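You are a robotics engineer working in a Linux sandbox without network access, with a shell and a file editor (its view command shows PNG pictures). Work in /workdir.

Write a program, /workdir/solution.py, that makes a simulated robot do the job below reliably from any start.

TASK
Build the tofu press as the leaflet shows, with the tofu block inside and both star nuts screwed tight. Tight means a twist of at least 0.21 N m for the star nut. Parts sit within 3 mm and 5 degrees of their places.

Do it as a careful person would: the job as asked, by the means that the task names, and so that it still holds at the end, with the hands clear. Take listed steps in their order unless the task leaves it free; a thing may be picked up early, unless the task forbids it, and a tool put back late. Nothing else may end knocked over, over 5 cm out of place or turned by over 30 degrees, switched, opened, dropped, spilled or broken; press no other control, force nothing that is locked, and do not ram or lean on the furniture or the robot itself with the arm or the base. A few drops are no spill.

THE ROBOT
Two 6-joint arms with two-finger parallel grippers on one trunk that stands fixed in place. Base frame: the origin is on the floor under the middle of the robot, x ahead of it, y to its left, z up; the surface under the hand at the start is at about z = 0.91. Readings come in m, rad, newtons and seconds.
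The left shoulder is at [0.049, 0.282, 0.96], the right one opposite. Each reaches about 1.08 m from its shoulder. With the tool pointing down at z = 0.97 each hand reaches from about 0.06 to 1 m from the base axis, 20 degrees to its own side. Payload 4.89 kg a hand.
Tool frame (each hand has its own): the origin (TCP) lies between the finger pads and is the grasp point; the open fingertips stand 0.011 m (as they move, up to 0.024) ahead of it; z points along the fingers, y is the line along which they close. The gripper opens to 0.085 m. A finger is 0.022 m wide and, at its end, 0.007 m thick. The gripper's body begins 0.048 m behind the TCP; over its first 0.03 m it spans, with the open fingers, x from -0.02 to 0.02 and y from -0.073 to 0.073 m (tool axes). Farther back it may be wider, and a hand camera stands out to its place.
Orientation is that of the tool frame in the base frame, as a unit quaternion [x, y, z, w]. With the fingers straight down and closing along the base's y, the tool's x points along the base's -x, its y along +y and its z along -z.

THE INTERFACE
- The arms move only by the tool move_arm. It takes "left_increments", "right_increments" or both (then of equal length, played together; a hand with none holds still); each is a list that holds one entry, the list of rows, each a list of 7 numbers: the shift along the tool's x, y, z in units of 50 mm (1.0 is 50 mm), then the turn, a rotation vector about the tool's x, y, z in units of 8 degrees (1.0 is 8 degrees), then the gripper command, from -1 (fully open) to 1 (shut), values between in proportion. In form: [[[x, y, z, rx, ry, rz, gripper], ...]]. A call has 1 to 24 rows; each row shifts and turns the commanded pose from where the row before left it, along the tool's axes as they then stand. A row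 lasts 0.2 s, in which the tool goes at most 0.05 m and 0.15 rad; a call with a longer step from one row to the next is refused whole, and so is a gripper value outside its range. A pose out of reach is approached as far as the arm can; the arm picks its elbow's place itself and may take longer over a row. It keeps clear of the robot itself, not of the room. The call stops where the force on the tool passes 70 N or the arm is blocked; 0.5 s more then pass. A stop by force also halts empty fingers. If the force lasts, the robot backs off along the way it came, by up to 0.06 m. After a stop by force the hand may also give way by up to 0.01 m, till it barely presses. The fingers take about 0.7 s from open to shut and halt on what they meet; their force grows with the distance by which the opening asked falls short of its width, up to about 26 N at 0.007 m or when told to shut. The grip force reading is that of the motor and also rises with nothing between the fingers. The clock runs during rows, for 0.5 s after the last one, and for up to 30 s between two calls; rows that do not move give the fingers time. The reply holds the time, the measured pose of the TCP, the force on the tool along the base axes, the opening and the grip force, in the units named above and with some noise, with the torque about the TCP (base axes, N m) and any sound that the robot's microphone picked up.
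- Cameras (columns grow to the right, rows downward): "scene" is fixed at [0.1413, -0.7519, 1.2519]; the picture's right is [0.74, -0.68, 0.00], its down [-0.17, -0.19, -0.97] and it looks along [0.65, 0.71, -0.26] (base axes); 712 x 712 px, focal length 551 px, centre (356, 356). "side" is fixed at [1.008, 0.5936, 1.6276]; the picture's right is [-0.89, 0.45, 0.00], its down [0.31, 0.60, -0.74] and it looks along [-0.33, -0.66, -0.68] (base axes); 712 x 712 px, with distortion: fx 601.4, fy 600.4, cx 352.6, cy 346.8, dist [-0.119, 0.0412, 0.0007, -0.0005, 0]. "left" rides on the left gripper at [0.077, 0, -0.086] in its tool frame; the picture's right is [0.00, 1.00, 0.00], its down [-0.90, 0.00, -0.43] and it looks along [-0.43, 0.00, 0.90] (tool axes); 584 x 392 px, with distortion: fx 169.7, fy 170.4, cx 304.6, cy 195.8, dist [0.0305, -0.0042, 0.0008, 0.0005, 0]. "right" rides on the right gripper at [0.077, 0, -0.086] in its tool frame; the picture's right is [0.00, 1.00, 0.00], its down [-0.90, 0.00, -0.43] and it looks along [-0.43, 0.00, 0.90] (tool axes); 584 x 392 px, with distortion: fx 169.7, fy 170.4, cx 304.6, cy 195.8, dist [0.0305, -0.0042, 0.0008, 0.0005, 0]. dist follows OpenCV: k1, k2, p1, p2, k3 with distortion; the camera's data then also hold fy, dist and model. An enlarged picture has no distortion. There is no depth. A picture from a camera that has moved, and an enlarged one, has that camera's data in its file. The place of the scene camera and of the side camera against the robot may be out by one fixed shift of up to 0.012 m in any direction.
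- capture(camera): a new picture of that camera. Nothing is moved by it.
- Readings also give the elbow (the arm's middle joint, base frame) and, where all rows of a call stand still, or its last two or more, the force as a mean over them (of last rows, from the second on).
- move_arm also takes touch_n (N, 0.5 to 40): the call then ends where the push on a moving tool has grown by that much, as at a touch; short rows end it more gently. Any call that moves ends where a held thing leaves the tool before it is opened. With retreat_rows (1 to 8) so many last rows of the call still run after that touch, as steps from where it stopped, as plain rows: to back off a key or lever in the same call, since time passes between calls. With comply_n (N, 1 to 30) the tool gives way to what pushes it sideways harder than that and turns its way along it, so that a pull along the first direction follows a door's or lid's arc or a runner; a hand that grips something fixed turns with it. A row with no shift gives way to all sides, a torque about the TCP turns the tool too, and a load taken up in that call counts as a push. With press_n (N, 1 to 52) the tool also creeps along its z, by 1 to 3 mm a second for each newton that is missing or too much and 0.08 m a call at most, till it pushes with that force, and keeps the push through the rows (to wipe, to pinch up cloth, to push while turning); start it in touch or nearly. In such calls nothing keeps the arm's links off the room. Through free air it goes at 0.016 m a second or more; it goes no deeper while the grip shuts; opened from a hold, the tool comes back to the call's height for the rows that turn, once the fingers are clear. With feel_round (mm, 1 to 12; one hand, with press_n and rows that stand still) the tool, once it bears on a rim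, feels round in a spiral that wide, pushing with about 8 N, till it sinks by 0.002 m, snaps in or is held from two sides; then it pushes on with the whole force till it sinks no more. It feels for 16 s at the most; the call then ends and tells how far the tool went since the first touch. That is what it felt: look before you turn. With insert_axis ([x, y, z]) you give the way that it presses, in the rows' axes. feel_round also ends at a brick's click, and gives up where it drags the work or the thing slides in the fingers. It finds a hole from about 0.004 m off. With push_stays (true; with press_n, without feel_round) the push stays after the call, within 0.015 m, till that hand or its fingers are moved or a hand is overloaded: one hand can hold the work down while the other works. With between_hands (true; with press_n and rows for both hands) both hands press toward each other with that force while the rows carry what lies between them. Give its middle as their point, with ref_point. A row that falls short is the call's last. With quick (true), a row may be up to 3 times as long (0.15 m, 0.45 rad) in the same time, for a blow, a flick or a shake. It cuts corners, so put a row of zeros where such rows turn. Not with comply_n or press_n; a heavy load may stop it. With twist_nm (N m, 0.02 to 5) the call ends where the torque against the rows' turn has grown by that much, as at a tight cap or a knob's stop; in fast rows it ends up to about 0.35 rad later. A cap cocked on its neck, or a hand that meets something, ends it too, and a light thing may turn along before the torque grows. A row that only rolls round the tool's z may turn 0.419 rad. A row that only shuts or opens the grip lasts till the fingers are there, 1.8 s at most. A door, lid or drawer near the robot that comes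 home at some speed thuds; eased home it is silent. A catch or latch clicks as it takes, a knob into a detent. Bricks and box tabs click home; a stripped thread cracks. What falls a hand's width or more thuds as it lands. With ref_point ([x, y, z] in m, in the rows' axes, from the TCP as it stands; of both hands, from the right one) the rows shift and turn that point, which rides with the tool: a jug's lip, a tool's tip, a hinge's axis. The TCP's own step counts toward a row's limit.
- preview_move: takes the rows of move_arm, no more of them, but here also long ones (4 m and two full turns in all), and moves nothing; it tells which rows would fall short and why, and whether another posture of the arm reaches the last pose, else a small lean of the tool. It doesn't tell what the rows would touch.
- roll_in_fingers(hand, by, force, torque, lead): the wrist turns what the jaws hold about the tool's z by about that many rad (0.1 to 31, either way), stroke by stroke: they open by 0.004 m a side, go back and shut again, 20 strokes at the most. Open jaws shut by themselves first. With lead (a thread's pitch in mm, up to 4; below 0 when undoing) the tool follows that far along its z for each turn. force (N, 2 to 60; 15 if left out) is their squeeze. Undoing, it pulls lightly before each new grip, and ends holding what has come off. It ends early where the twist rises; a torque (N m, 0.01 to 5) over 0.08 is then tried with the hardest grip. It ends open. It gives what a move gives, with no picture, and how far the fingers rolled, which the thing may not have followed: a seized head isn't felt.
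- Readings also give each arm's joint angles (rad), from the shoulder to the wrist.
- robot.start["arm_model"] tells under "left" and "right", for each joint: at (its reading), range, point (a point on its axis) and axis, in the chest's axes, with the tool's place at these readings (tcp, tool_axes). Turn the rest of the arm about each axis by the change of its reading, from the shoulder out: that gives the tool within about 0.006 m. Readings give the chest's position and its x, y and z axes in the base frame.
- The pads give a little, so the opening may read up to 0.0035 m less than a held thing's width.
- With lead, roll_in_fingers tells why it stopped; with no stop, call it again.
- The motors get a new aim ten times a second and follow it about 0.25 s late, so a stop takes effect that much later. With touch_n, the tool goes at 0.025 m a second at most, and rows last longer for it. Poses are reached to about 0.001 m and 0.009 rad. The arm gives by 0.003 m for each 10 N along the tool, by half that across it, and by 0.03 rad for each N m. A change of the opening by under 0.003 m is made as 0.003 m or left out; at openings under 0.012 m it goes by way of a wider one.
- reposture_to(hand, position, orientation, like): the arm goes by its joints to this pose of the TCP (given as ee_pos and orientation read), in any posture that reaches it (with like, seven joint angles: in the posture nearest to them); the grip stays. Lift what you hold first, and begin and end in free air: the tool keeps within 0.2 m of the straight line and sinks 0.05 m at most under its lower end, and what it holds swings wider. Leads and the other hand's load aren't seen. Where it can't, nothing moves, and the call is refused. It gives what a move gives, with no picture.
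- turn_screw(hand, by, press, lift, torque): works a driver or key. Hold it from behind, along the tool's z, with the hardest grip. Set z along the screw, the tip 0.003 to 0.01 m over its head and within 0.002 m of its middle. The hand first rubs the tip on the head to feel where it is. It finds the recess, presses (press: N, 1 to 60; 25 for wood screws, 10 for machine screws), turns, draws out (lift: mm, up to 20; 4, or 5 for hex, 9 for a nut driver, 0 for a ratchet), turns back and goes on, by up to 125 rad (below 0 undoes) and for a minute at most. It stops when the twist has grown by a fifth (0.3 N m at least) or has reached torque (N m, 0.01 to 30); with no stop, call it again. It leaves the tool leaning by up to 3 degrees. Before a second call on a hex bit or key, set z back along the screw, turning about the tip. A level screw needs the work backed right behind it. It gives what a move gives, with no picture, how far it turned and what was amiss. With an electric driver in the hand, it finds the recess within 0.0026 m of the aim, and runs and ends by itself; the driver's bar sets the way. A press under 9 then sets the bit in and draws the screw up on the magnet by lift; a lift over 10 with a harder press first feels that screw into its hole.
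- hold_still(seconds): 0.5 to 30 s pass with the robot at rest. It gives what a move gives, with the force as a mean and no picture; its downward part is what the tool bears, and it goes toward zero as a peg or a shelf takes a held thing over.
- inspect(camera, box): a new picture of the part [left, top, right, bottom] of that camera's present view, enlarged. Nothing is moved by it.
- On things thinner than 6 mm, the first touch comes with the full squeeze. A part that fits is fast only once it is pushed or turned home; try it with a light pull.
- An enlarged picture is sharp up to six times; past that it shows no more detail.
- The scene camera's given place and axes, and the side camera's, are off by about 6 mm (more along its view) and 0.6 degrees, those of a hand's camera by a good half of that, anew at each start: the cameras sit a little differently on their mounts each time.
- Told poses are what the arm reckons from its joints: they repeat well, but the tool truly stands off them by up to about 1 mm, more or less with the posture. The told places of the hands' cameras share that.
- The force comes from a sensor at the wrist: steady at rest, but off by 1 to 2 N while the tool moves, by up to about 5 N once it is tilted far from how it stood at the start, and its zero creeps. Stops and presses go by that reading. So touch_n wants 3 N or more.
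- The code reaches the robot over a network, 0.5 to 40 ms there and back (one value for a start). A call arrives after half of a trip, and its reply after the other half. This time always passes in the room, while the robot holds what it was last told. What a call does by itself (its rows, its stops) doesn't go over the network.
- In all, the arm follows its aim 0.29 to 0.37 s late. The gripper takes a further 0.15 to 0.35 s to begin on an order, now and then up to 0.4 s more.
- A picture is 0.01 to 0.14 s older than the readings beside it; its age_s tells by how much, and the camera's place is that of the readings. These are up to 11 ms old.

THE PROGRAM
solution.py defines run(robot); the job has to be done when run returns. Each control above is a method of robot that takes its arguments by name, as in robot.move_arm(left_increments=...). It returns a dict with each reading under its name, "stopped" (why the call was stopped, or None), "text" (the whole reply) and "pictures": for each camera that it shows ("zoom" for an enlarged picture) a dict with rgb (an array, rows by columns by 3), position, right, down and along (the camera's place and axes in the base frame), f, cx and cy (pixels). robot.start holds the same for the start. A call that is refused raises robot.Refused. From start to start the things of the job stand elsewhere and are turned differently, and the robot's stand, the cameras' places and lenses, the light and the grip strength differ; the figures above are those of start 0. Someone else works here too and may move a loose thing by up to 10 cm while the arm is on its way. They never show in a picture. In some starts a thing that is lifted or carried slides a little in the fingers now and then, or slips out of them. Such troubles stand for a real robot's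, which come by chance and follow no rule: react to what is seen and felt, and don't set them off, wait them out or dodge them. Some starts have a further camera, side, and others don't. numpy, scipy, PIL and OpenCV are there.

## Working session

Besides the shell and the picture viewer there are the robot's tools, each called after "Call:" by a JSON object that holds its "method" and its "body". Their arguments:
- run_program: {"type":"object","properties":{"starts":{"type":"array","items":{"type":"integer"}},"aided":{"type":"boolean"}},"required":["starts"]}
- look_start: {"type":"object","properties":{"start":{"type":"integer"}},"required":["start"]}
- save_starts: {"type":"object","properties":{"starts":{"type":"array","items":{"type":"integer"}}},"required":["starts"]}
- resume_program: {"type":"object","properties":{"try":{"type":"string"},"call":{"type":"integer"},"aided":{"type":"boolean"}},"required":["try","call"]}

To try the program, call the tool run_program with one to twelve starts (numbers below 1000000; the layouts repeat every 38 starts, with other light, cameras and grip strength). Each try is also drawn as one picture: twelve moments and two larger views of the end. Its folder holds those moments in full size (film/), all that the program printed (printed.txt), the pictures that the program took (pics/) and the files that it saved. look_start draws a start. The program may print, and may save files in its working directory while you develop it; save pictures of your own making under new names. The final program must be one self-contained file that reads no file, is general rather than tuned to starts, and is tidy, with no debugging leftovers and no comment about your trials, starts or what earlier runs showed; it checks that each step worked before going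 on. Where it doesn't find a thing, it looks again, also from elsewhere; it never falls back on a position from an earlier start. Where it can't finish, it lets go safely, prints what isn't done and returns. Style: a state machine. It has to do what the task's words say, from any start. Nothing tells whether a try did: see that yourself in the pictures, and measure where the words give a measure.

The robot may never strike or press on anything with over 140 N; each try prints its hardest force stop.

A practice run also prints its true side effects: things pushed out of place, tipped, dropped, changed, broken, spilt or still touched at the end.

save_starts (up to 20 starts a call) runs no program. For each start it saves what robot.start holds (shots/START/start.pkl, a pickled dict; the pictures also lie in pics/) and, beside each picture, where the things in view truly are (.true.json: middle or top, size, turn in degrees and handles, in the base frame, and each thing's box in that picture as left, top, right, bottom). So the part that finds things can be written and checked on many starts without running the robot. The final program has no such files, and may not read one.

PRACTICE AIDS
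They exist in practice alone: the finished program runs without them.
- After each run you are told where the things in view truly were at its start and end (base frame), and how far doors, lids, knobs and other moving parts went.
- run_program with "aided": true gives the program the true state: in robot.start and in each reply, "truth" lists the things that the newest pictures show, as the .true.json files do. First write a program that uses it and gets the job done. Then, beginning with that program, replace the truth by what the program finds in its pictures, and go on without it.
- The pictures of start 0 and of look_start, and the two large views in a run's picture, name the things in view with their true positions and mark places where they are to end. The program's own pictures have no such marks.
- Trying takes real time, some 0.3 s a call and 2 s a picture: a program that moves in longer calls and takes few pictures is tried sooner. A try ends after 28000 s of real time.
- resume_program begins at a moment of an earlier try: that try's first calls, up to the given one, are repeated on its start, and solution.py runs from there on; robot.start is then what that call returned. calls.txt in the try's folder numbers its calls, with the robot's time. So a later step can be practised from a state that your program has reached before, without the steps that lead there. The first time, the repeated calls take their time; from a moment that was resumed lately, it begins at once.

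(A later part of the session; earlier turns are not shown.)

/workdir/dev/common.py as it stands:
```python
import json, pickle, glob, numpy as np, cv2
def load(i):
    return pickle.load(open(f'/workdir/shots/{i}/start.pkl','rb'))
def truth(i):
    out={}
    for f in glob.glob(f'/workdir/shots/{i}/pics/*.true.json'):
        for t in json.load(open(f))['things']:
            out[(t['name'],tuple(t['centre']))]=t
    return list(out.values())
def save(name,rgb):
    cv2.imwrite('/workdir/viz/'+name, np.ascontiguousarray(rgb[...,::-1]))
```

```bash
cd /workdir; cat dev/hooks.py dev/x3.py dev/x3a.py dev/x4.py dev/sumlog.py dev/show.py dev/sub.py dev/stub.py; ls runs | tail -30; du -sh runs; df -h . | tail -1
```

```text
"""Development harness: logs states, moves and fits, and keeps every view with its fits."""
import sys,os,time,pickle,traceback; sys.path[:0]=['/workdir/src','/workdir/dev']
import g_job, e_scene, c_vision, d_arm, f_plan
from g_job import *
np.set_printoptions(suppress=True,linewidth=220,precision=2)
U=np.r_[[MM]*3,[DEG]*3]
VIEWS=[]; T0=time.time(); JOB=[None]; CALLS=[0]
LOG=[None]; SIM=[0]
def P(*a):
    if LOG[0] is None: LOG[0]=open('log.txt','w')
    print(f'[{CALLS[0]}]',*a,file=LOG[0],flush=True)
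def print_(*a): P('PRINT',*a); print(*a)
g_job.print=print_
class Proxy:
    def __init__(s,robot): s._r=robot; s.start=robot.start; s.Refused=robot.Refused; s.last=robot.start
    def __getattr__(s,name):
        f=getattr(s._r,name)
        def call(**k):
            CALLS[0]+=1; r=f(**k); s.last=r; SIM[0]=r.get('time_s',SIM[0])
            extra={a:b for a,b in r.items() if not a.startswith(('left_','right_','chest','text','pictures','truth','stopped','time_s')) and 'joints allow' not in a and 'times;' not in a}
            if r.get('stopped') or extra: P('   !',name,r.get('stopped'),extra,*[f"{h[0]}F {r[h+'_contact_force']} gap {r[h+'_finger_gap']}" for h in('left','right') if h+'_increments' in k or k.get('hand')==h])
            return r
        return call
def name_of(shape):
    for k in(BASE,RACK,LONG,SHORT,GRID,TOFU,LID,BAR,NUT):
        n=len(k.shape.samples)
        if shape is k.shape or len(shape.samples)>=n and np.allclose(shape.samples[:n],k.shape.samples): return k.name
    return 'tofu'
_fit=c_vision.fit
def fit_(views,shape,T,boxes=(),reach=6*MM,sigma=FLAT,pivot=np.eye(4),axes=IN_PLANE):
    r=_fit(views,shape,T,boxes,reach,sigma,pivot,axes)
    f=sys._getframe(1)
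    while f.f_code.co_name in('measure','<genexpr>','refit'): f=f.f_back
    caller=f.f_code.co_name
    for view in views:
        if hasattr(view,'log'): view.log['fits'].append(dict(name=name_of(shape),caller=caller,samples=shape.samples.astype(np.float32),own=shape.boxes,T=T,boxes=list(boxes),reach=reach,sigma=sigma,pivot=pivot,axes=axes,result=r,camera=view.camera))
    if caller!='scan' or r.support>.45:
        P(f"     v{'+'.join(str(v.log['n']) for v in views)} {caller} {name_of(shape)} r{reach/MM:.0f} sup {r.support:.2f} firm {r.firm:.2f} seen {r.seen:.2f} d",untwist(inv(T)@r.pose)/U, np.round(r.pose[:3,3],3).tolist() if caller=='scan' else '')
    return r
for m in(g_job,e_scene): m.fit=fit_
_View=c_vision.View
class View_(_View):
    def __init__(s,picture,camera,blinds=()):
        super().__init__(picture,camera,blinds)
        pic={k:v for k,v in picture.items() if k!='rgb'}; pic['png']=cv2.imencode('.png',np.asarray(picture['rgb']))[1]
        s.log=dict(n=len(VIEWS),call=CALLS[0],pic=pic,camera=camera,blinds=list(blinds),fits=[]); VIEWS.append(s.log)
e_scene.View=View_
def wrap_(cls,name,before=None,after=None):
    f=getattr(cls,name)
    def g(s,*a,**k):
        n=CALLS[0]
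        if before: before(s,*a,**k)
        r=f(s,*a,**k)
        if after: after(s,r,CALLS[0]-n,*a,**k)
        return r
    setattr(cls,name,g)
def truth_rel(job):
    tr=job.arm.robot.last.get('truth') or []
    return '; '.join(f"{t['name'][:9]} {t['centre']} {t['yaw']:.0f} t{t['tilt']}" for t in tr if job.part and t['name'][:4] in(job.part.kind.name[:4],'pres'))
KINDS={k.name:k for k in vars(g_job).values() if isinstance(k,Kind)}
class Saver(pickle.Pickler):
    def persistent_id(s,o):
        if isinstance(o,Kind): return o.name
        if isinstance(o,Proxy): return 'robot'
        if isinstance(o,dict) and 'left_ee_pos' in o: return 'reading'
def entering(s,st):
    P(f'== {st.name} step {s.step} {s.arm.side} sim {SIM[0]} real {time.time()-T0:.0f} cpu {time.process_time():.0f}')
    os.makedirs('states',exist_ok=True); Saver(open(f'states/{CALLS[0]}.pkl','wb')).dump((s.__dict__,st.name,CALLS[0]))
for st in State:
    if st is not State.DONE: wrap_(Job,'on_'+st.name.lower(),lambda s,st=st:entering(s,st))
def restore(path,robot):
    class Loader(pickle.Unpickler):
        def persistent_load(s,k): return robot if k=='robot' else robot.start if k=='reading' else KINDS[k]
    d,name,CALLS[0]=Loader(open(path,'rb')).load(); job=Job.__new__(Job); job.__dict__.update(d if isinstance(d,dict) else d.__dict__); return job,State[name]
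def planned(s,r,n):
    if s.plan and s.step<10: P('   plan',s.kind.name,s.plan.arm.side,'cost %.1f'%s.plan.cost,'tool',untwist(s.plan.tool)[:3]/MM,'tilt %.0f'%math.degrees(math.acos(-s.plan.tool[2,2].clip(-1,1))),'seat',s.plan.seat[:3,3]/MM)
    if r is State.PULL: P('   pull',s.pull.thing.kind.name,s.pull.step/MM,s.pull.angle/DEG)
wrap_(Job,'on_plan',None,planned)
wrap_(Arm,'settle',None,lambda s,r,n,goal,points,tol:P('     settle',n,'calls, miss',((apply(goal,points)-apply(s.pose,points))/MM).round(2).tolist()))
wrap_(Arm,'feel',None,lambda s,r,n,goal,*a,**k:P('     feel',r,'short',(s.pose-goal)[:3,3]/MM,'F',s.read('contact_force'),'M',s.read('wrist_torque')))
wrap_(Arm,'grip',None,lambda s,r,n,o:P('     grip',round(o/MM,1),'gap',s.gap,s.read('gripper_force')))
wrap_(HandCamera,'calibrate',None,lambda s,r,n,*a:P('   mount',s.arm.side,untwist(inv(s.nominal)@s.mount)/U,'base',r[:2,3].round(4).tolist(),heading(r)/DEG))
wrap_(Job,'observe',None,lambda s,r,n,*a:P('     part in seat',untwist(inv(s.base.pose@s.plan.seat)@s.part.pose)/U,'in hand',untwist(s.plan.tool@s.part.local)/U))
def truth_line(s,*a):
    tr=s.arm.robot.last.get('truth') or []
    if s.part is None or not tr: return
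    c=apply(s.part.pose,[0,0,s.part.kind.size[2]/2])
    t=min(tr,key=lambda t:norm(np.array(t['centre'])-c))
    P('     truth',t['name'],'off',(np.array(t['centre'])-c)/MM,{k:v for k,v in t.items() if k in('yaw','tilt')},'yaw believed %.1f'%(heading(s.part.pose)/DEG))
wrap_(Job,'on_insert',truth_line,truth_line); wrap_(Job,'on_check',None,truth_line)
def run(robot,job=Job,resume=None):
    try:
        if resume: JOB[0],state=restore(resume,Proxy(robot)); JOB[0].__class__=job
        else: JOB[0],state=job(Proxy(robot)),State.SURVEY
        JOB[0].run(state)
    except Exception: traceback.print_exc(file=sys.stdout)
    finally:
        P('end real %.0f cpu %.0f'%(time.time()-T0,time.process_time()))
        for v in VIEWS:
            for f in v['fits']: f['result']=tuple(f['result'])
        pickle.dump(VIEWS,open('views.pkl','wb'))
"""Drop experiment: open the fingers somewhere on the way, then take pictures."""
import sys,os; sys.path[:0]=['/workdir/src','/workdir/dev']
import hooks
from hooks import *
K=int(os.getcwd().split('start')[-1]); rng=np.random.default_rng(K); DATA=[]
DROPS=[(0,1,2,3,7,8,9),(2,3,4,5,6,8),(4,5,6,7,8,9),(6,7,8,9)][K%4]
def drop(job,share):
    arm=job.arm; goal=arm.within_reach(job.tool_for(HEADROOM-COUNTER)); low=job.tool_for(job.kind.entry+2*HOVER)
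    way=[arm.aim,arm.within_reach(shift(z=max(0,goal[2,3]-arm.aim[2,3]))@arm.aim),goal,low]
    poses=[T for a,b in zip(way,way[1:]) for T in arm.path(a,b,CARRY)]
    k=int(share*(len(poses)-1)); 
    if k>18: arm.play(poses[:k-18]); poses=poses[k-18:]; k=18
    poses=(poses+[poses[-1]]*4)[:k+4]; rows=[]; aim=arm.aim; wide=job.plan.width+4*MM
    for i,T in enumerate(poses):
        st,aim=untwist(inv(aim)@T),T
        rows.append([*(st[:3]/ROW_SHIFT).tolist(),*(st[3:]/ROW_TURN).tolist(),1-2*(wide if i>=k else arm.opening)/OPENING])
    arm.reading=arm.robot.move_arm(**{arm.side+'_increments':[rows]}); arm.aim=arm.pose; arm.opening=wide
    arm.play([arm.aim]*3)
class X(Job):
    def on_carry(s):
        if s.step not in DROPS: return Job.on_carry(s)
        share=rng.uniform(); drop(s,share); part,arm=s.part,s.arm; last=part.pose
        part.put(last,None); s.scene.parts.remove(part); ns=[]; tr={}
        target=np.r_[last[:2,3],COUNTER]
        arm.lift(TRANSIT-arm.aim[2,3])
        for d in((0,0,0),(-.1,-.08,0),(-.08,.1,0)):
            T=s.camera.vantage(target+d,.36,math.pi)
            if T is None: continue
            arm.opening=OPENING; arm.travel(T,TRANSIT)
            ns.append(s.camera.look(target+np.c_[circle(.2),np.zeros(24)]).log['n']); tr[ns[-1]]=arm.robot.last.get('truth')
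        sv=s.watcher.look(target+np.c_[circle(.18),np.arange(24)%2*.1],arm.boxes).log['n']
        DATA.append(dict(step=s.step,kind=part.kind.name,share=share,last=last,views=ns,scene=sv,aligned=s.watcher.aligned,truth=tr,
                         parts=[(p.kind.name,p.pose) for p in s.scene.parts]))
        pickle.dump(DATA,open('data.pkl','wb'))
        s.step+=1
        return State.PLAN if s.step<10 else State.DONE
    def on_recover(s):
        if s.part in s.scene.parts: s.scene.parts.remove(s.part)
        s.let_go(s.arm.gap,40*MM); s.step+=1
        return State.PLAN if s.step<10 else State.DONE
    def on_screw(s): return State.DONE
def run(robot): hooks.run(robot,X)
import sys,glob; sys.path[:0]=['/workdir/src','/workdir/dev']
from show import *
NAMES={'long board':'long mould','short board':'short mould','drain grid':'drain grid','tofu':'tofu block','lid':'pressing lid','bar':'press bar','star nut':'star nut'}
def cases():
    for f in sorted(glob.glob('/workdir/runs/026_*/data.pkl')):
        run=f.split('/')[-2]; D=pickle.load(open(f,'rb')); V=views(run); old=[]
        for d in D:
            T=[t for tr in d['truth'].values() for t in tr or [] if t['name'].startswith(NAMES[d['kind']])]
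            known=[p[:3,3] for n,p in d['parts'] if n==d['kind']]
            T=[t for t in T if not any(norm((np.array(t['centre'])-k)[:2])<.006 and t['tilt']<3 for k in known) and not any(norm(np.array(t['centre'])-o)<.006 for o in old)]
            t=min(T,key=lambda t:norm(np.array(t['centre'][:2])-d['last'][:2,3])) if T else None
            if t: old.append(np.array(t['centre']))
            yield run,d,V,t
if __name__=='__main__':
    tiles=[]
    for run,d,V,t in cases():
        if not t: print(run,d['step'],'none'); continue
        c=np.array(t['centre']); print(len(tiles),run[9:],d['step'],d['kind'],'share %.2f'%d['share'],'z',round((c[2]-.91)*1000),'tilt',t['tilt'],'foot',round((t['foot_top_z'][0]-.91)*1000),'away',round(norm((c-d['last'][:3,3])[:2])*1000))
        view,rgb=mk(V[d['scene']]); p=view.project(c).astype(int); r=int(.085*view.f/norm(c-view.eye))
        im=cv2.resize(np.pad(rgb,((400,400),(400,400),(0,0)))[p[1]+400-r:p[1]+400+r,p[0]+400-r:p[0]+400+r],(225,225),interpolation=cv2.INTER_AREA)
        cv2.putText(im,str(len(tiles)),(4,16),0,.55,(255,255,0),2); tiles.append(im)
    save('m.png',sheet(tiles,8))
"""Natural troubles: on a lost part take pictures, note the truth and go on with the next part."""
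import sys,os; sys.path[:0]=['/workdir/src','/workdir/dev']
import hooks
from hooks import *
DATA=[]
class X(Job):
    def on_recover(s):
        part,arm=s.part,s.arm
        if part is None: return State.SURVEY
        if part.carrier is not arm and part.carrier is not s.base: return Job.on_recover(s)
        last=part.pose; P('   LOST at',(last[:3,3]-[0,0,COUNTER])/MM,'from home',(last-part.home)[:3,3]/MM,'gap',arm.gap)
        arm.play([arm.aim]*3)
        if arm.gap>part.kind.grip.width*MM-5*MM and part.kind is not TOFU and part.carrier is arm: P('   still held'); return State.GIVE_UP
        part.put(last,None); s.scene.parts.remove(part); ns=[]; tr={}
        target=np.r_[last[:2,3],COUNTER]
        arm.lift(TRANSIT-arm.aim[2,3])
        for d in((0,0,0),(-.1,-.08,0),(-.08,.1,0)):
            T=s.camera.vantage(target+d,.36,math.pi)
            if T is None: continue
            arm.opening=OPENING; arm.travel(T,TRANSIT)
            ns.append(s.camera.look(target+np.c_[circle(.2),np.zeros(24)]).log['n']); tr[ns[-1]]=arm.robot.last.get('truth')
        sv=s.watcher.look(target+np.c_[circle(.18),np.arange(24)%2*.1],arm.boxes).log['n']
        DATA.append(dict(step=s.step,kind=part.kind.name,share=0,last=last,views=ns,scene=sv,aligned=s.watcher.aligned,truth=tr,
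                         parts=[(p.kind.name,p.pose) for p in s.scene.parts]))
        pickle.dump(DATA,open('data.pkl','wb'))
        s.step+=1; s.tries=0
        return State.PLAN if s.step<10 else State.DONE
    def on_screw(s):
        arm=s.arm; s.line_up(); arm.play([arm.aim]*8,press_n=6)
        if abs(s.heights().mean()-STUD_TOP*MM)>2.5*MM: raise Trouble("the nut does not sit on its stud")
        s.part.put(s.base.pose@shift(z=6*MM)@s.plan.seat,s.base); arm.call("roll_in_fingers",by=6,lead=1.25,torque=0.22)
        s.let_go(arm.gap+8*MM,40*MM); s.built.append(s.part); s.step+=1
        return State.PLAN
def run(robot): hooks.run(robot,X)
"""sumlog.py RUN : one line per step."""
import sys,glob,re
for d in sorted(glob.glob(f'/workdir/runs/{sys.argv[1]}*')):
    L=open(d+'/log.txt').read().splitlines(); steps={}; step=0; st=None
    for l in L:
        m=re.search(r'== (\w+) step (\d+) (\w+) sim ([\d.]+)',l)
        if m: st,step=m[1],int(m[2]); s=steps.setdefault(step,dict(t=float(m[4]),ev=[],n=0,al=[],held=[],hand=None,chk=0,w=[])); s['arm']=m[3][0]
        if m and st in('PULL',): s['ev'].append(st)
        if not steps: continue
        s=steps[step]; sup=re.search(r'sup ([\d.]+)',l)
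        if 'settle' in l: s['n']+=1
        if ' align ' in l and 'r25' not in l: s['al'].append(float(sup[1]))
        if ' watch ' in l: s['w'].append(float(sup[1]))
        if ' observe ' in l: s['held'].append(float(sup[1]))
        if ' on_check ' in l: s['chk']=max(s['chk'],float(sup[1]))
        if 'in hand' in l: s['hand']=[float(v) for v in re.findall(r'-?[\d.]+',l.split('in hand')[1])]
        if 'PRINT' in l: s['ev'].append(l.replace('PRINT ','').replace('the commanded pose is now the measured one','')[:110])
    out=[]
    for k,s in steps.items():
        if k>9: out.append(' '.join(s['ev'])); continue
        held=[max(s['held'][i:i+2]) for i in range(0,len(s['held']),2)]
        slid=f" hand({s['hand'][0]:.0f},{s['hand'][2]:.0f},{s['hand'][4]:.0f}°)" if s['hand'] and max(abs(s['hand'][0]),abs(s['hand'][2]),abs(s['hand'][4])*1.5)>2 else ''
        low=''.join(f" {n}{min(v):.2f}" for n,v,t in(('al',s['al'],.55),('w',s['w'],.55),('held',held,.55),('chk',[s['chk']],.55)) if v and min(v)<t)
        out.append(f"{k}{s['arm']}"+(f" x{s['n']}" if s['n']!=1 else '')+slid+low+''.join(' {'+e+'}' for e in s['ev']))
    print(d.split('/')[-1],' | '.join(out),L[-1].split(']')[1])
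"""show.py RUN n n n ... : draws the last fit of each thing on those views."""
import sys,glob,pickle; sys.path[:0]=['/workdir/src','/workdir/dev']
from c_vision import *
from common import save
np.set_printoptions(suppress=True,linewidth=220,precision=2)
U=np.r_[[MM]*3,[DEG]*3]
def views(run): return pickle.load(open(glob.glob(f'/workdir/runs/{run}*/views.pkl')[0],'rb'))
def mk(v):
    pic=dict(v['pic'],rgb=cv2.imdecode(v['pic']['png'],1)); return View(pic,v['fits'][-1]['camera'] if v['fits'] else v['camera'],v['blinds']),pic['rgb']
def shape_of(f):
    s=Shape(); s.samples=f['samples'].astype(float); s.boxes=f['own']; return s
def draw(view,rgb,items,k=1.5):
    im=cv2.resize(rgb,None,fx=k,fy=k,interpolation=cv2.INTER_CUBIC)
    for shape,T,boxes in items:
        tr=Trace([view],shape,T,boxes,1*MM)
        if not len(tr.weight): continue
        w=tr.match(np.zeros(len(tr.weight)),.35*MM)[1]
        for q,s in zip((view.project(tr.points)+.5)*k-.5,w): cv2.circle(im,(int(q[0]*16),int(q[1]*16)),12,(0,255,0) if s>.4 else (255,0,255),-1,cv2.LINE_AA,4)
    return im
def sheet(ims,cols):
    H=max(i.shape[0] for i in ims); rows=[]
    for k in range(0,len(ims),cols): rows.append(np.hstack([np.pad(i,((0,H-i.shape[0]),(0,4),(0,0))) for i in ims[k:k+cols]]))
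    W=max(r.shape[1] for r in rows); return np.vstack([np.pad(r,((0,4),(0,W-r.shape[1]),(0,0))) for r in rows])
if __name__=='__main__':
    V=views(sys.argv[1]); ims=[]; ns=sys.argv[2:]; k=1 if len(ns)>4 else 1.5
    for n in ns:
        v=V[int(n)]; view,rgb=mk(v); best={}
        for f in v['fits']:
            key=(f['name'],tuple(np.round(f['result'][0][:2,3]/.025)))
            if f['caller']=='scan' and f['result'][1]<.47: continue
            if key not in best or f['result'][1]>best[key]['result'][1]: best[key]=f
        im=draw(view,rgb,[(shape_of(f),f['result'][0],f['boxes']) for f in best.values()],k)
        cv2.putText(im,n,(4,16),0,.6,(255,255,0),2); ims.append(im)
    save('m.png',sheet(ims,3 if len(ns)>4 else 2))
def sub(p,*pairs):
    p='/workdir/'+p; s=open(p).read()
    for a,b in zip(pairs[::2],pairs[1::2]):
        assert s.count(a)==1,(p,a,s.count(a)); s=s.replace(a,b)
    open(p,'w').write(s)
import sys; sys.path.insert(0,'/workdir/dev')
from hooks import run
031_start19
031_start23
031_start24
031_start27
031_start29
031_start32
031_start34
031_start35
031_start5
031_start6
031_start7
032_start34
033_start34
034_start34
035_start34
036_start34
037_start13
037_start28
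037_start32
037_start34
037_start5
037_start7
038_start13
038_start32
038_start34
038_start5
038_start7
039_start29
039_start34
039_start5
4.3G	runs
/dev/vda        252G  6.1G   76G   8% /
```

```bash
cd /workdir; cat dev/x5.py; ls start0/pics
```

```text
"""Tofu squeeze experiments."""
import sys,os; sys.path[:0]=['/workdir/src','/workdir/dev']
import hooks
from hooks import *
def width(job,guess=47):
    part=job.part; view=job.camera.look(part.points,10); T=part.pose; out=[]
    r=max(((c_vision.fit([view],tofu_shape(w),T,(),3*MM,FLAT),w) for w in guess+np.arange(-7,7,1.5)),key=lambda r:r[0].support)
    T,w=r[0].pose,r[1]
    for _ in range(2):
        tr=Trace([view],tofu_shape(w),T,(),2*MM); e,wt=tr.match(np.zeros(len(tr.weight)),.8*MM)
        y=apply(inv(T),tr.points)[:,1]; J=(tr.lever@T[:3,1]); A=np.c_[J,J*y/(w*MM)]*np.sqrt(wt)[:,None]
        s=np.linalg.lstsq(A,e*np.sqrt(wt),rcond=None)[0]; w+=s[1]/MM; T=T@shift(y=s[0])
    part.put(T,None); return round(w,2)
def rows(arm,openings,**k):
    arm.reading=arm.robot.move_arm(**{arm.side+'_increments':[[[0,0,0,0,0,0,1-2*o*MM/OPENING] for o in openings]]},**k); arm.opening=openings[-1]*MM
    return f"{openings[-1]}:{arm.gap/MM:.1f}/{float(arm.read('gripper_force')):.1f}"+('!' if arm.reading['stopped'] else '')
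def make(profiles,lift=False):
    class X(Job):
        def on_fetch(s):
            part,plan,arm=s.part,s.plan,s.arm
            s.approach(part,plan); goal=part.pose@plan.tool
            arm.move(shift(z=20*MM)@goal,speed=CARRY); arm.feel(goal,SLOW); print('width',width(s))
            for prof in profiles:
                out=[rows(arm,o if isinstance(o,list) else [o]) for o in prof]
                out.append(rows(arm,[arm.opening/MM]*5))
                if lift:
                    f0=arm.read('contact_force')[2]; st=arm.play(arm.path(arm.aim,shift(z=8*MM)@goal,SLOW)+[shift(z=8*MM)@goal]*4)
                    out.append(f"lift {arm.read('contact_force')[2]-f0:.1f} {'LOST' if st else ''}"); arm.play(arm.path(arm.aim,goal,SLOW))
                rows(arm,[62]); rows(arm,[62]*5); print(' '.join(out),'-> width',width(s))
            return State.DONE
    return X
def stats(families,reps,free=()):
    class X(Job):
        def on_fetch(s):
            part,plan,arm=s.part,s.plan,s.arm
            s.approach(part,plan); goal=part.pose@plan.tool
            for prof in free: print('free',' '.join(rows(arm,o if isinstance(o,list) else [o]) for o in prof))
            rows(arm,[70])
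            arm.move(shift(z=20*MM)@goal,speed=CARRY); arm.feel(goal,SLOW); w=width(s); rows(arm,[58])
            for rep in range(reps):
              for name,prof in families.items():
                out=[]
                for o in prof:
                    r=rows(arm,[w-d for d in (o if isinstance(o,list) else [o])]); out.append(f"{w-arm.gap/MM:.1f}/{r.split('/')[1]}")
                rows(arm,[w+6]); rows(arm,[w+6]*3); v=width(s); print(name,' '.join(out),f'dent {w-v:.1f}' if w-v>.3 else ''); w=v
            print(w)
            return State.DONE
    return X
def mrows(arm,openings):
    R=[[.004*(-1)**k,0,0,0,0,0,1-2*o*MM/OPENING] for k,o in enumerate(openings)]
    arm.reading=arm.robot.move_arm(**{arm.side+'_increments':[R]}); arm.opening=openings[-1]*MM
    return f"{openings[-1]}:{arm.gap/MM:.1f}/{float(arm.read('gripper_force')):.1f}"+('!' if arm.reading['stopped'] else '')
def stats2(families,reps,spring=False):
    class X(Job):
        def on_fetch(s):
            part,plan,arm=s.part,s.plan,s.arm
            s.approach(part,plan); goal=part.pose@plan.tool
            arm.move(shift(z=20*MM)@goal,speed=CARRY); arm.feel(goal,SLOW); w=width(s); rows(arm,[58]); log=collections.defaultdict(list)
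            for rep in range(reps):
              for name,prof in families.items():
                out=[]
                for o in prof:
                    r=(mrows if isinstance(o,tuple) else rows)(arm,[w-d for d in (o if isinstance(o,(list,tuple)) else [o])]); out.append(f"{w-arm.gap/MM:.1f}"+'!'*('!' in r))
                out.append(r.split('/')[1].strip('!')+'N')
                t0=arm.reading['time_s']; rows(arm,[w+6])
                if spring and rep==0: out.append(f"spring {arm.reading['time_s']-t0:.1f}s {w-width(s):.1f}")
                rows(arm,[w+6]*3); v=width(s); log[name].append(' '.join(out)+(f' DENT {w-v:.1f}' if w-v>.3 else '')); w=v
            for name in log: print(name,' | '.join(log[name]))
            print(w)
            return State.DONE
    return X
def holding(overlaps):
    class X(Job):
        def on_fetch(s):
            part,plan,arm=s.part,s.plan,s.arm
            s.approach(part,plan); goal=shift(z=-5*MM)@part.pose@plan.tool
            arm.move(shift(z=20*MM)@goal,speed=CARRY); arm.feel(goal,SLOW); w=width(s); rows(arm,[58])
            def fz(): arm.play([arm.aim]*6); return float(arm.read('contact_force')[2])
            for d in overlaps:
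                f0=fz(); r=rows(arm,[w-d]); out=[f"d {d} got {w-arm.gap/MM:.1f} {r.split('/')[1]}N"]
                st=arm.play(arm.path(arm.aim,shift(z=15*MM)@goal,SLOW)); out.append(f"weight {fz()-f0:.1f}"+' LOST'*bool(st))
                for k in range(2):
                    r=c_vision.fit([s.camera.look(apply(shift(z=15*MM),part.points))],tofu_shape(arm.gap/MM-.5),shift(z=14*MM)@part.pose,(),6*MM,SLID,axes=UPRIGHT)
                    out.append(f"slid {(arm.pose[2,3]-goal[2,3]-(r.pose-part.pose)[2,3])/MM:.1f} ({r.support:.2f})")
                    if k==0: arm.play([shift(0,0,(15+z)*MM)@goal for z in (0,10,35,45,45,35,10,0)*3]+[shift(z=15*MM)@goal]*40)
                arm.play(arm.path(arm.aim,goal,SLOW))
                for z in (2,4,6): arm.play(arm.path(arm.aim,shift(z=-z*MM)@goal,CREEP)); out.append(f"{fz()-f0:.1f}")
                rows(arm,[w+6]); arm.move(goal,speed=SLOW); v=width(s); print(' '.join(out),f' DENT {w-v:.1f}' if w-v>.3 else ''); w=v
            return State.DONE
    return X
def tofu(job): return [t for t in job.arm.robot.last.get('truth') or [] if t['name']=='tofu block']
def stats3(families,reps):
    class X(Job):
        def on_fetch(s):
            if s.step!=5: s.step=5; return State.PLAN
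            part,plan=s.part,s.plan; s.use(plan.arm); arm=s.arm
            s.approach(part,plan); goal=part.pose@plan.tool
            arm.move(shift(z=20*MM)@goal,speed=CARRY); arm.feel(goal,SLOW); w=width(s); rows(arm,[58]); log=[]; names=list(families)
            for rep in range(reps):
              for name in np.random.permutation(names):
                if w<28: break
                out=[]
                for o in families[name]:
                    r=rows(arm,[w-d for d in (o if isinstance(o,(list,tuple)) else [o])]); out.append((w-arm.gap/MM,'!' in r,float(arm.read('gripper_force'))))
                rows(arm,[w+6]); v=width(s,w-3); log.append((str(name),w,out,w-v)); w=v
                pickle.dump(log,open('data.pkl','wb'))
            return State.DONE
        def on_pull(s): s.step=5; return State.PLAN
    return X
def holding2(overlaps,deeper=6):
    class X(Job):
        def on_fetch(s):
            if s.step!=5: s.step=5; return State.PLAN
            part,plan=s.part,s.plan; s.use(plan.arm); arm=s.arm
            s.approach(part,plan); goal=shift(z=-deeper*MM)@part.pose@plan.tool
            arm.move(shift(z=25*MM)@goal,speed=CARRY); arm.feel(goal,SLOW); w=width(s); out=[]
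            for d in overlaps:
                rows(arm,[w+.8]); r=rows(arm,[w-d]); o=f"{d}:{w-arm.gap/MM:.1f}/{r.split('/')[1]}"
                z0=arm.pose[2,3]; arm.play(arm.path(arm.aim,shift(z=10*MM)@goal,SLOW))
                for k in range(2):
                    r=c_vision.fit([s.camera.look(apply(shift(z=10*MM),part.points))],tofu_shape(arm.gap/MM-.5),shift(z=6*MM)@part.pose,(),7*MM,SLID,axes=UPRIGHT)
                    up=(r.pose-part.pose)[2,3]; o+=f" {(arm.pose[2,3]-z0-up)/MM:.1f}"
                    if k==0: arm.play([arm.aim]*72)
                arm.play(arm.path(arm.aim,shift(z=-max(0,up-1.5*MM))@arm.aim,SLOW))
                rows(arm,[w+8]); arm.move(goal,speed=SLOW); rows(arm,[w+8]*4); v=width(s,w-3); out.append(o+(f' DENT {w-v:.1f}' if w-v>.3 else '')); w=v
            print(' | '.join(out),w)
            return State.DONE
        def on_pull(s): s.step=5; return State.PLAN
    return X
000_left.json
000_left.png
000_right.json
000_right.png
000_scene.json
000_scene.png
000_side.json
000_side.png
```

View /workdir/start0/pics/000_scene.png

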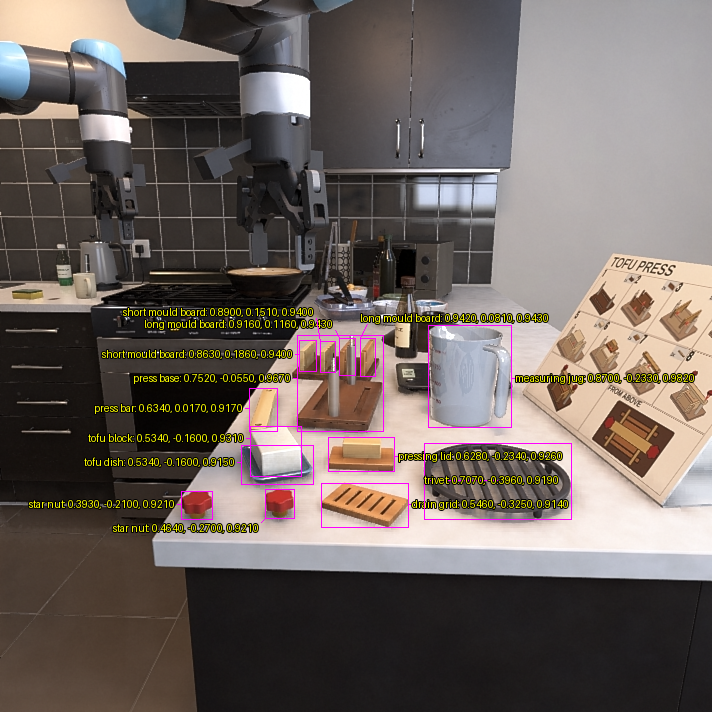

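```bash
cd /workdir; grep -n -B22 -A28 "not where it was" runs/031_start24/log.txt | cut -c1-190 | head -110
```

```text
35-[14] == FETCH step 0 right sim 41.4 real 75 cpu 15
36-[22]      v6 calibrate base r22 sup 0.71 firm 0.71 seen 1.00 d [-0.06  2.63  3.79 -0.09  0.14  0.35] 
37-[22]      v7 calibrate base r22 sup 0.69 firm 0.68 seen 1.00 d [ 1.13 -0.78  4.08 -0.06 -0.01  0.33] 
38-[22]      v8 calibrate base r22 sup 0.69 firm 0.68 seen 1.00 d [-2.02  0.45  3.86 -0.05  0.2   0.26] 
39-[22]      v6 calibrate base r12 sup 0.71 firm 0.71 seen 1.00 d [-0.03  0.02  0.05 -0.1   0.1   0.03] 
40-[22]      v7 calibrate base r12 sup 0.69 firm 0.68 seen 1.00 d [-0.01 -0.07  0.14 -0.07  0.01  0.  ] 
41-[22]      v8 calibrate base r12 sup 0.69 firm 0.68 seen 1.00 d [ 0.01 -0.02 -0.1  -0.02  0.23 -0.06] 
42-[22]      v6 calibrate base r6 sup 0.71 firm 0.71 seen 1.00 d [-0.03  0.02  0.04 -0.1   0.11  0.03] 
43-[22]      v7 calibrate base r6 sup 0.69 firm 0.68 seen 1.00 d [-0.02 -0.07  0.14 -0.06  0.01  0.01] 
44-[22]      v8 calibrate base r6 sup 0.69 firm 0.68 seen 1.00 d [-0.   -0.02 -0.1  -0.02  0.24 -0.06] 
45-[22]      v6 calibrate base r2 sup 0.71 firm 0.70 seen 1.00 d [-0.03  0.02  0.05 -0.1   0.11  0.03] 
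46-[22]      v7 calibrate base r2 sup 0.69 firm 0.68 seen 1.00 d [-0.02 -0.07  0.14 -0.06  0.01  0.  ] 
47-[22]      v8 calibrate base r2 sup 0.69 firm 0.68 seen 1.00 d [-0.01 -0.02 -0.09 -0.02  0.24 -0.06] 
48-[22]      v6 calibrate base r1 sup 0.71 firm 0.70 seen 1.00 d [-0.03  0.02  0.05 -0.1   0.11  0.03] 
49-[22]      v7 calibrate base r1 sup 0.69 firm 0.68 seen 1.00 d [-0.02 -0.07  0.14 -0.06  0.01  0.  ] 
50-[22]      v8 calibrate base r1 sup 0.69 firm 0.68 seen 1.00 d [-0.01 -0.03 -0.09 -0.03  0.24 -0.06] 
51-[22]      v6 calibrate base r1 sup 0.71 firm 0.70 seen 1.00 d [-0.03  0.06  0.   -0.    0.    0.02] 
52-[22]      v7 calibrate base r1 sup 0.68 firm 0.67 seen 1.00 d [-0.01 -0.02  0.   -0.    0.    0.01] 
53-[22]      v8 calibrate base r1 sup 0.68 firm 0.67 seen 1.00 d [-0.03  0.   -0.   -0.    0.   -0.03] 
54-[22]    mount left [-0.83 -0.43  4.19 -0.02 -0.11  0.23] base [0.7385, 0.0347] 45.194432754774056
55-[25]      v9 locate rack r12 sup 0.36 firm 0.34 seen 0.74 d [ 0.27  1.91 -0.    0.    0.    0.38] 
56-[25]      v9 locate long board r3 sup 0.42 firm 0.27 seen 1.00 d [ 0.17  1.78  0.   -0.    0.    0.35] 
57:[25] PRINT fetch: the long board is not where it was
58-[25] == RECOVER step 0 left sim 77.2 real 124 cpu 18
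59-[26]      grip 34.3 gap 0.0344 0.1
60-[27] == FIND step 0 left sim 80.6 real 128 cpu 18
61-[41]      v15 scan rack r6 sup 0.68 firm 0.66 seen 0.65 d [-1.52  1.1  -0.   -0.   -0.    0.2 ] [0.895, 0.168, 0.91]
62-[41] == PLAN step 0 right sim 111.4 real 181 cpu 26
63-[41] PRINT plan: no way to take the long board
64-[41] == RECOVER step 0 right sim 111.4 real 184 cpu 29
65-[42]      grip 91.1 gap 0.0851 0.0
66-[43] == FIND step 0 right sim 118.4 real 192 cpu 29
67-[57]      v21 scan rack r6 sup 0.69 firm 0.67 seen 0.66 d [-1.36  1.44 -0.   -0.   -0.    0.32] [0.895, 0.168, 0.91]
68-[57]      v21 scan rack r6 sup 0.51 firm 0.49 seen 0.81 d [-1.39  3.22  0.    0.   -0.    0.4 ] [0.928, 0.139, 0.91]
69-[57] == PLAN step 0 right sim 151.0 real 244 cpu 36
70-[57] PRINT plan: no way to take the long board
71-[57] == RECOVER step 0 right sim 151.0 real 248 cpu 40
72-[58]      grip 91.1 gap 0.0851 0.1
73-[59] == FIND step 0 right sim 158.2 real 254 cpu 40
74-[62]      v22 scan rack r6 sup 0.67 firm 0.65 seen 1.00 d [ 0.22  2.66 -0.   -0.   -0.    0.18] [0.895, 0.17, 0.91]
75-[62] == PLAN step 0 left sim 166.4 real 266 cpu 41
76-[62]    plan long board left cost 17.5 tool [ 3.08 -0.   51.3 ] tilt 38 seat [ 0. 34. 14.]
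77-[62] == FETCH step 0 left sim 166.4 real 271 cpu 45
78-[65]      v23 locate rack r12 sup 0.63 firm 0.63 seen 0.72 d [ 0.04 -0.4  -0.    0.    0.   -0.01] 
79-[65]      v23 locate long board r3 sup 0.61 firm 0.57 seen 1.00 d [-0.06 -0.08 -0.    0.    0.   -0.01] 
80-[67]      feel False short [0.22 0.15 0.1 ] F [-0.6  0.6  0. ] M [-0.09 -0.05 -0.08]
81-[68]      grip 0.0 gap 0.0101 43.2
82-[70] == CARRY step 0 left sim 187.7 real 295 cpu 46
83-[73]      v24 watch base r10 sup 0.71 firm 0.69 seen 0.44 d [-0.42 -0.02 -0.17 -0.01  0.    0.16] 
84-[73]      v25 align base r25 sup 0.78 firm 0.71 seen 0.93 d [ 4.31 -9.57  9.25  0.17  0.19  0.08] 
85-[73]      v25 align base r3 sup 0.80 firm 0.77 seen 0.93 d [ 0.13  0.04  0.09  0.02 -0.01  0.01] 
```

```bash
cd /workdir; grep -n -B24 -A3 "does not sit" runs/031_start34/log.txt | cut -c1-190 | head -50; ls shots | wc -l; cat dev/pt.py
```

```text
211-[147]      v52+53 observe drain grid r10 sup 0.71 firm 0.64 seen 0.85 d [ 0.5  -1.    0.72 -0.23 -0.22  0.01] 
212-[147]      part in seat [  0.06  -1.29 140.22  -0.45  -0.26   0.49] in hand [ 0.01 -1.    1.03 -0.24 -0.26 -0.  ]
213-[147]      truth drain grid off [-0.73  1.31 -0.62] {'yaw': -133.0, 'tilt': 0} yaw believed 47.0
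214-[147] == INSERT step 4 right sim 286.7 real 495 cpu 29
215-[149]      feel False short [0.84 0.03 0.11] F [-0.6 -0.7  0.6] M [ 0.11 -0.1   0.02]
216-[151]      v54 watch base r3 sup 0.61 firm 0.59 seen 0.60 d [ 0.44 -0.39  0.72  0.12  0.08  0.17] 
217-[151]      v55 align base r3 sup 0.66 firm 0.61 seen 0.87 d [ 0.07  0.86  0.49 -0.09 -0.04  0.  ] 
218-[151]      v54+55 observe drain grid r1 sup 0.73 firm 0.62 seen 0.84 d [-0.26 -1.05  0.01 -0.08  0.34 -0.16] 
219-[151]      v54+55 observe drain grid r10 sup 0.73 firm 0.62 seen 0.84 d [-0.26 -1.04  0.01 -0.08  0.37 -0.17] 
220-[151]      part in seat [-0.07 -0.12 53.8   0.46  0.09 -0.2 ] in hand [-0.25 -1.05  1.04 -0.08  0.08 -0.16]
221-[151]      settle 0 calls, miss [[0.06, 0.03, -0.37], [-0.16, 0.24, -0.23]]
222-[152]      feel False short [-0.01  0.12  0.28] F [-0.1 -0.5  0. ] M [ 0.09 -0.01  0.01]
223-[154]      v56 watch base r2 sup 0.63 firm 0.59 seen 0.63 d [-0.1   0.03  0.63  0.12  0.09 -0.03] 
224-[154]      v57 align base r3 sup 0.66 firm 0.61 seen 0.86 d [ 0.23  0.15  0.16 -0.01 -0.01  0.02] 
225-[154]      v56+57 observe drain grid r1 sup 0.71 firm 0.57 seen 0.84 d [ 0.3  -1.17 -0.07 -0.19 -0.27  0.12] 
226-[154]      v56+57 observe drain grid r10 sup 0.74 firm 0.67 seen 0.84 d [ 0.26 -1.44 -0.1  -0.02 -0.21 -0.1 ] 
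227-[154]      part in seat [-0.05  0.25 48.72  0.4  -0.09  0.11] in hand [ 0.05 -1.17  0.97 -0.19 -0.19  0.12]
228-[155]      grip 61.0 gap 0.0612 0.1
229-[156]      truth drain grid off [-0.03  0.34 -1.13] {'yaw': -133.0, 'tilt': 0} yaw believed 46.7
230-[156] == CHECK step 4 right sim 296.8 real 520 cpu 30
231-[158]      v58 watch base r5 sup 0.59 firm 0.58 seen 0.89 d [-0.33  0.12  0.69  0.13  0.05  0.05] 
232-[158]      v59 align base r3 sup 0.67 firm 0.61 seen 0.99 d [ 0.25 -0.21 -0.16  0.06  0.01 -0.02] 
233-[158]      v58+59 on_check drain grid r1 sup 0.60 firm 0.54 seen 0.44 d [-0.54  0.71 -0.07  0.03 -0.2  -0.16] 
234-[158]      v58+59 on_check drain grid r10 sup 0.63 firm 0.63 seen 0.44 d [-2.7  -0.03 -4.65  0.1   2.41 -0.15] 
235:[158] PRINT check: the drain grid does not sit in its place
236-[158]    LOST at [698.85 -96.5   16.04] from home [195.43 273.15  16.04] gap 0.0616
237-[167] == PLAN step 5 right sim 310.7 real 547 cpu 31
238-[167]    plan tofu right cost 1.9 tool [ 0.   0.  41.8] tilt 0 seat [ 0.  0. 29.]
--
263-[188]      v70 align base r3 sup 0.66 firm 0.62 seen 0.88 d [ 0.15  0.09  0.16 -0.02 -0.04 -0.06] 
264-[188]      v69+70 observe tofu r1 sup 0.25 firm 0.19 seen 0.95 d [-0.38 -0.64 -0.3  -0.09 -0.28 -0.01] 
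265-[188]      v69+70 observe tofu r10 sup 0.37 firm 0.37 seen 0.89 d [ 2.68  0.96 -8.24 -0.12  0.98  0.24] 
266-[188]      part in seat [ 2.69  0.9  36.7  -0.02  1.    0.11] in hand [  9.01   0.96 -23.97  -0.12   1.08   0.24]
267-[189]      feel False short [ 0.34  0.23 -0.23] F [-0.3 -0.2 -0.1] M [ 0.04 -0.05  0.01]
268-[191]      v71 watch base r3 sup 0.60 firm 0.55 seen 0.60 d [ 0.13  0.    0.72  0.13  0.03 -0.01] 
269-[191]      v72 align base r3 sup 0.66 firm 0.62 seen 0.88 d [-0.17 -0.05 -0.1   0.02  0.06 -0.01] 
270-[191]      v71+72 observe tofu r1 sup 0.20 firm 0.17 seen 0.97 d [-0.01 -0.04 -0.1   0.   -0.   -0.12] 
271-[191]      v71+72 observe tofu r10 sup 0.45 firm 0.44 seen 0.86 d [ 5.45 -1.69 -8.88 -0.15  0.31 -0.19] 
272-[191]      part in seat [ 5.48 -2.73 35.23  0.02  0.61 -0.31] in hand [ 14.3   -1.69 -32.95  -0.15   1.39  -0.19]
273-[192]      settle 1 calls, miss [[-0.2, 0.17, -0.06], [0.01, -0.03, -0.16]]
274-[193]      feel False short [0.04 0.47 0.67] F [-0.2 -0.1  1.1] M [ 0.02 -0.02  0.02]
275-[195]      v73 watch base r2 sup 0.62 firm 0.62 seen 0.70 d [ 0.03  0.03  0.71  0.15 -0.01  0.04] 
276-[195]      v74 align base r3 sup 0.66 firm 0.62 seen 0.87 d [ 0.08  0.1   0.07 -0.01  0.04 -0.02] 
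277-[195]      v73+74 observe tofu r1 sup 0.20 firm 0.13 seen 0.77 d [-0.15 -0.16 -0.3   0.01 -0.06  0.03] 
278-[195]      v73+74 observe tofu r10 sup 0.48 firm 0.49 seen 0.72 d [-0.49 -0.39 -9.43 -0.05  5.73  0.01] 
279-[195]      part in seat [-0.03  1.39 13.18 -0.1   5.7   0.36] in hand [ 13.58  -0.39 -42.37  -0.05   7.12   0.01]
280-[196]      grip 58.0 gap 0.0581 0.0
281-[197]      truth press base off [ 0.05  1.48 10.99] {'yaw': -133.0, 'tilt': 0} yaw believed 46.8
282-[197] == CHECK step 5 right sim 351.1 real 614 cpu 33
283-[199]      v75 watch base r5 sup 0.60 firm 0.59 seen 0.84 d [ 0.    0.17  0.94  0.14 -0.03 -0.08] 
38
import sys,time; sys.path[:0]=['/workdir/src','/workdir/dev']
from f_plan import *
from common import *
NAMES={'press base':BASE,'drain grid':GRID,'tofu block':TOFU,'pressing lid':LID,'press bar':BAR,'star nut':NUT,'long mould board':LONG,'short mould board':SHORT}
class R: pass
def setup(i):
    r=R(); r.start=load(i); arms=[Arm(r,'left'),Arm(r,'right')]; T=truth(i); sc=Scene()
    bs=[t for t in T if 'mould' in t['name']]; c=np.mean([t['centre'][:2] for t in bs],0); d=np.mean([t['centre'][:2] for t in bs if 'long' in t['name']],0)-c
    sc.add(RACK,shift(*c,COUNTER)@turn(z=math.atan2(d[1],d[0])-math.pi/2))
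    for t in T:
        k=NAMES.get(t['name'])
        if k and k not in(LONG,SHORT): sc.add(k,shift(*t['centre'][:2],COUNTER+(.005 if k is TOFU else 0))@turn(z=t['yaw']*DEG))
    pl=Planner(sc,arms); pl.note_kit(); return sc,pl,arms
if __name__=='__main__':
  for i in map(int,sys.argv[1:]):
    sc,pl,arms=setup(i); base=sc.first(BASE); out=[]; t0=time.time(); used=[]
    for kind in LEAFLET:
        part=max(sc.loose(kind),key=lambda p:p.pose[0,3]); seats=[s for s in kind.seats if not any(norm(p.local[:3,3]-s[:3,3])<.01 for p in sc.riders(base,kind))]
        if kind is NUT: seats=[max(seats,key=lambda s:(base.pose@s)[0,3])]
        p=pl.plan(part,seats,arms)
        if not p or p.cost>12:
            t1=time.time(); u=pl.pull(part,seats,arms)
            if u and (not p or u.cost<p.cost):
                out.append(f'[PULL {u.thing.kind.name} {np.round(u.step[:2]*1e3)} {u.angle/DEG:.0f} by {u.hold.arm.side[0]} {time.time()-t1:.0f}s]'); u.thing.put(slid(u)@u.thing.pose,None); p=pl.plan(part,seats,arms)
        if p:
            tilt=math.degrees(math.acos(-p.tool[2,2].clip(-1,1))); out.append(f'{kind.name[:2]}:{p.arm.side[0]}{tilt:.0f}/{p.cost:.0f}'); part.put(base.pose@p.seat,base); arms=[p.arm]+[a for a in arms if a is not p.arm]
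        else: out.append(kind.name[:2]+':NONE'); part.put(base.pose@seats[0],base)
    print(i,f'{time.time()-t0:.0f}s',' '.join(out),flush=True)
```

```bash
cd /workdir; python dev/show.py 031_start24 9 23 15 22; cp viz/m.png viz/m1.png; python dev/show.py 031_start34 58 59
```

```text
(no output)
```

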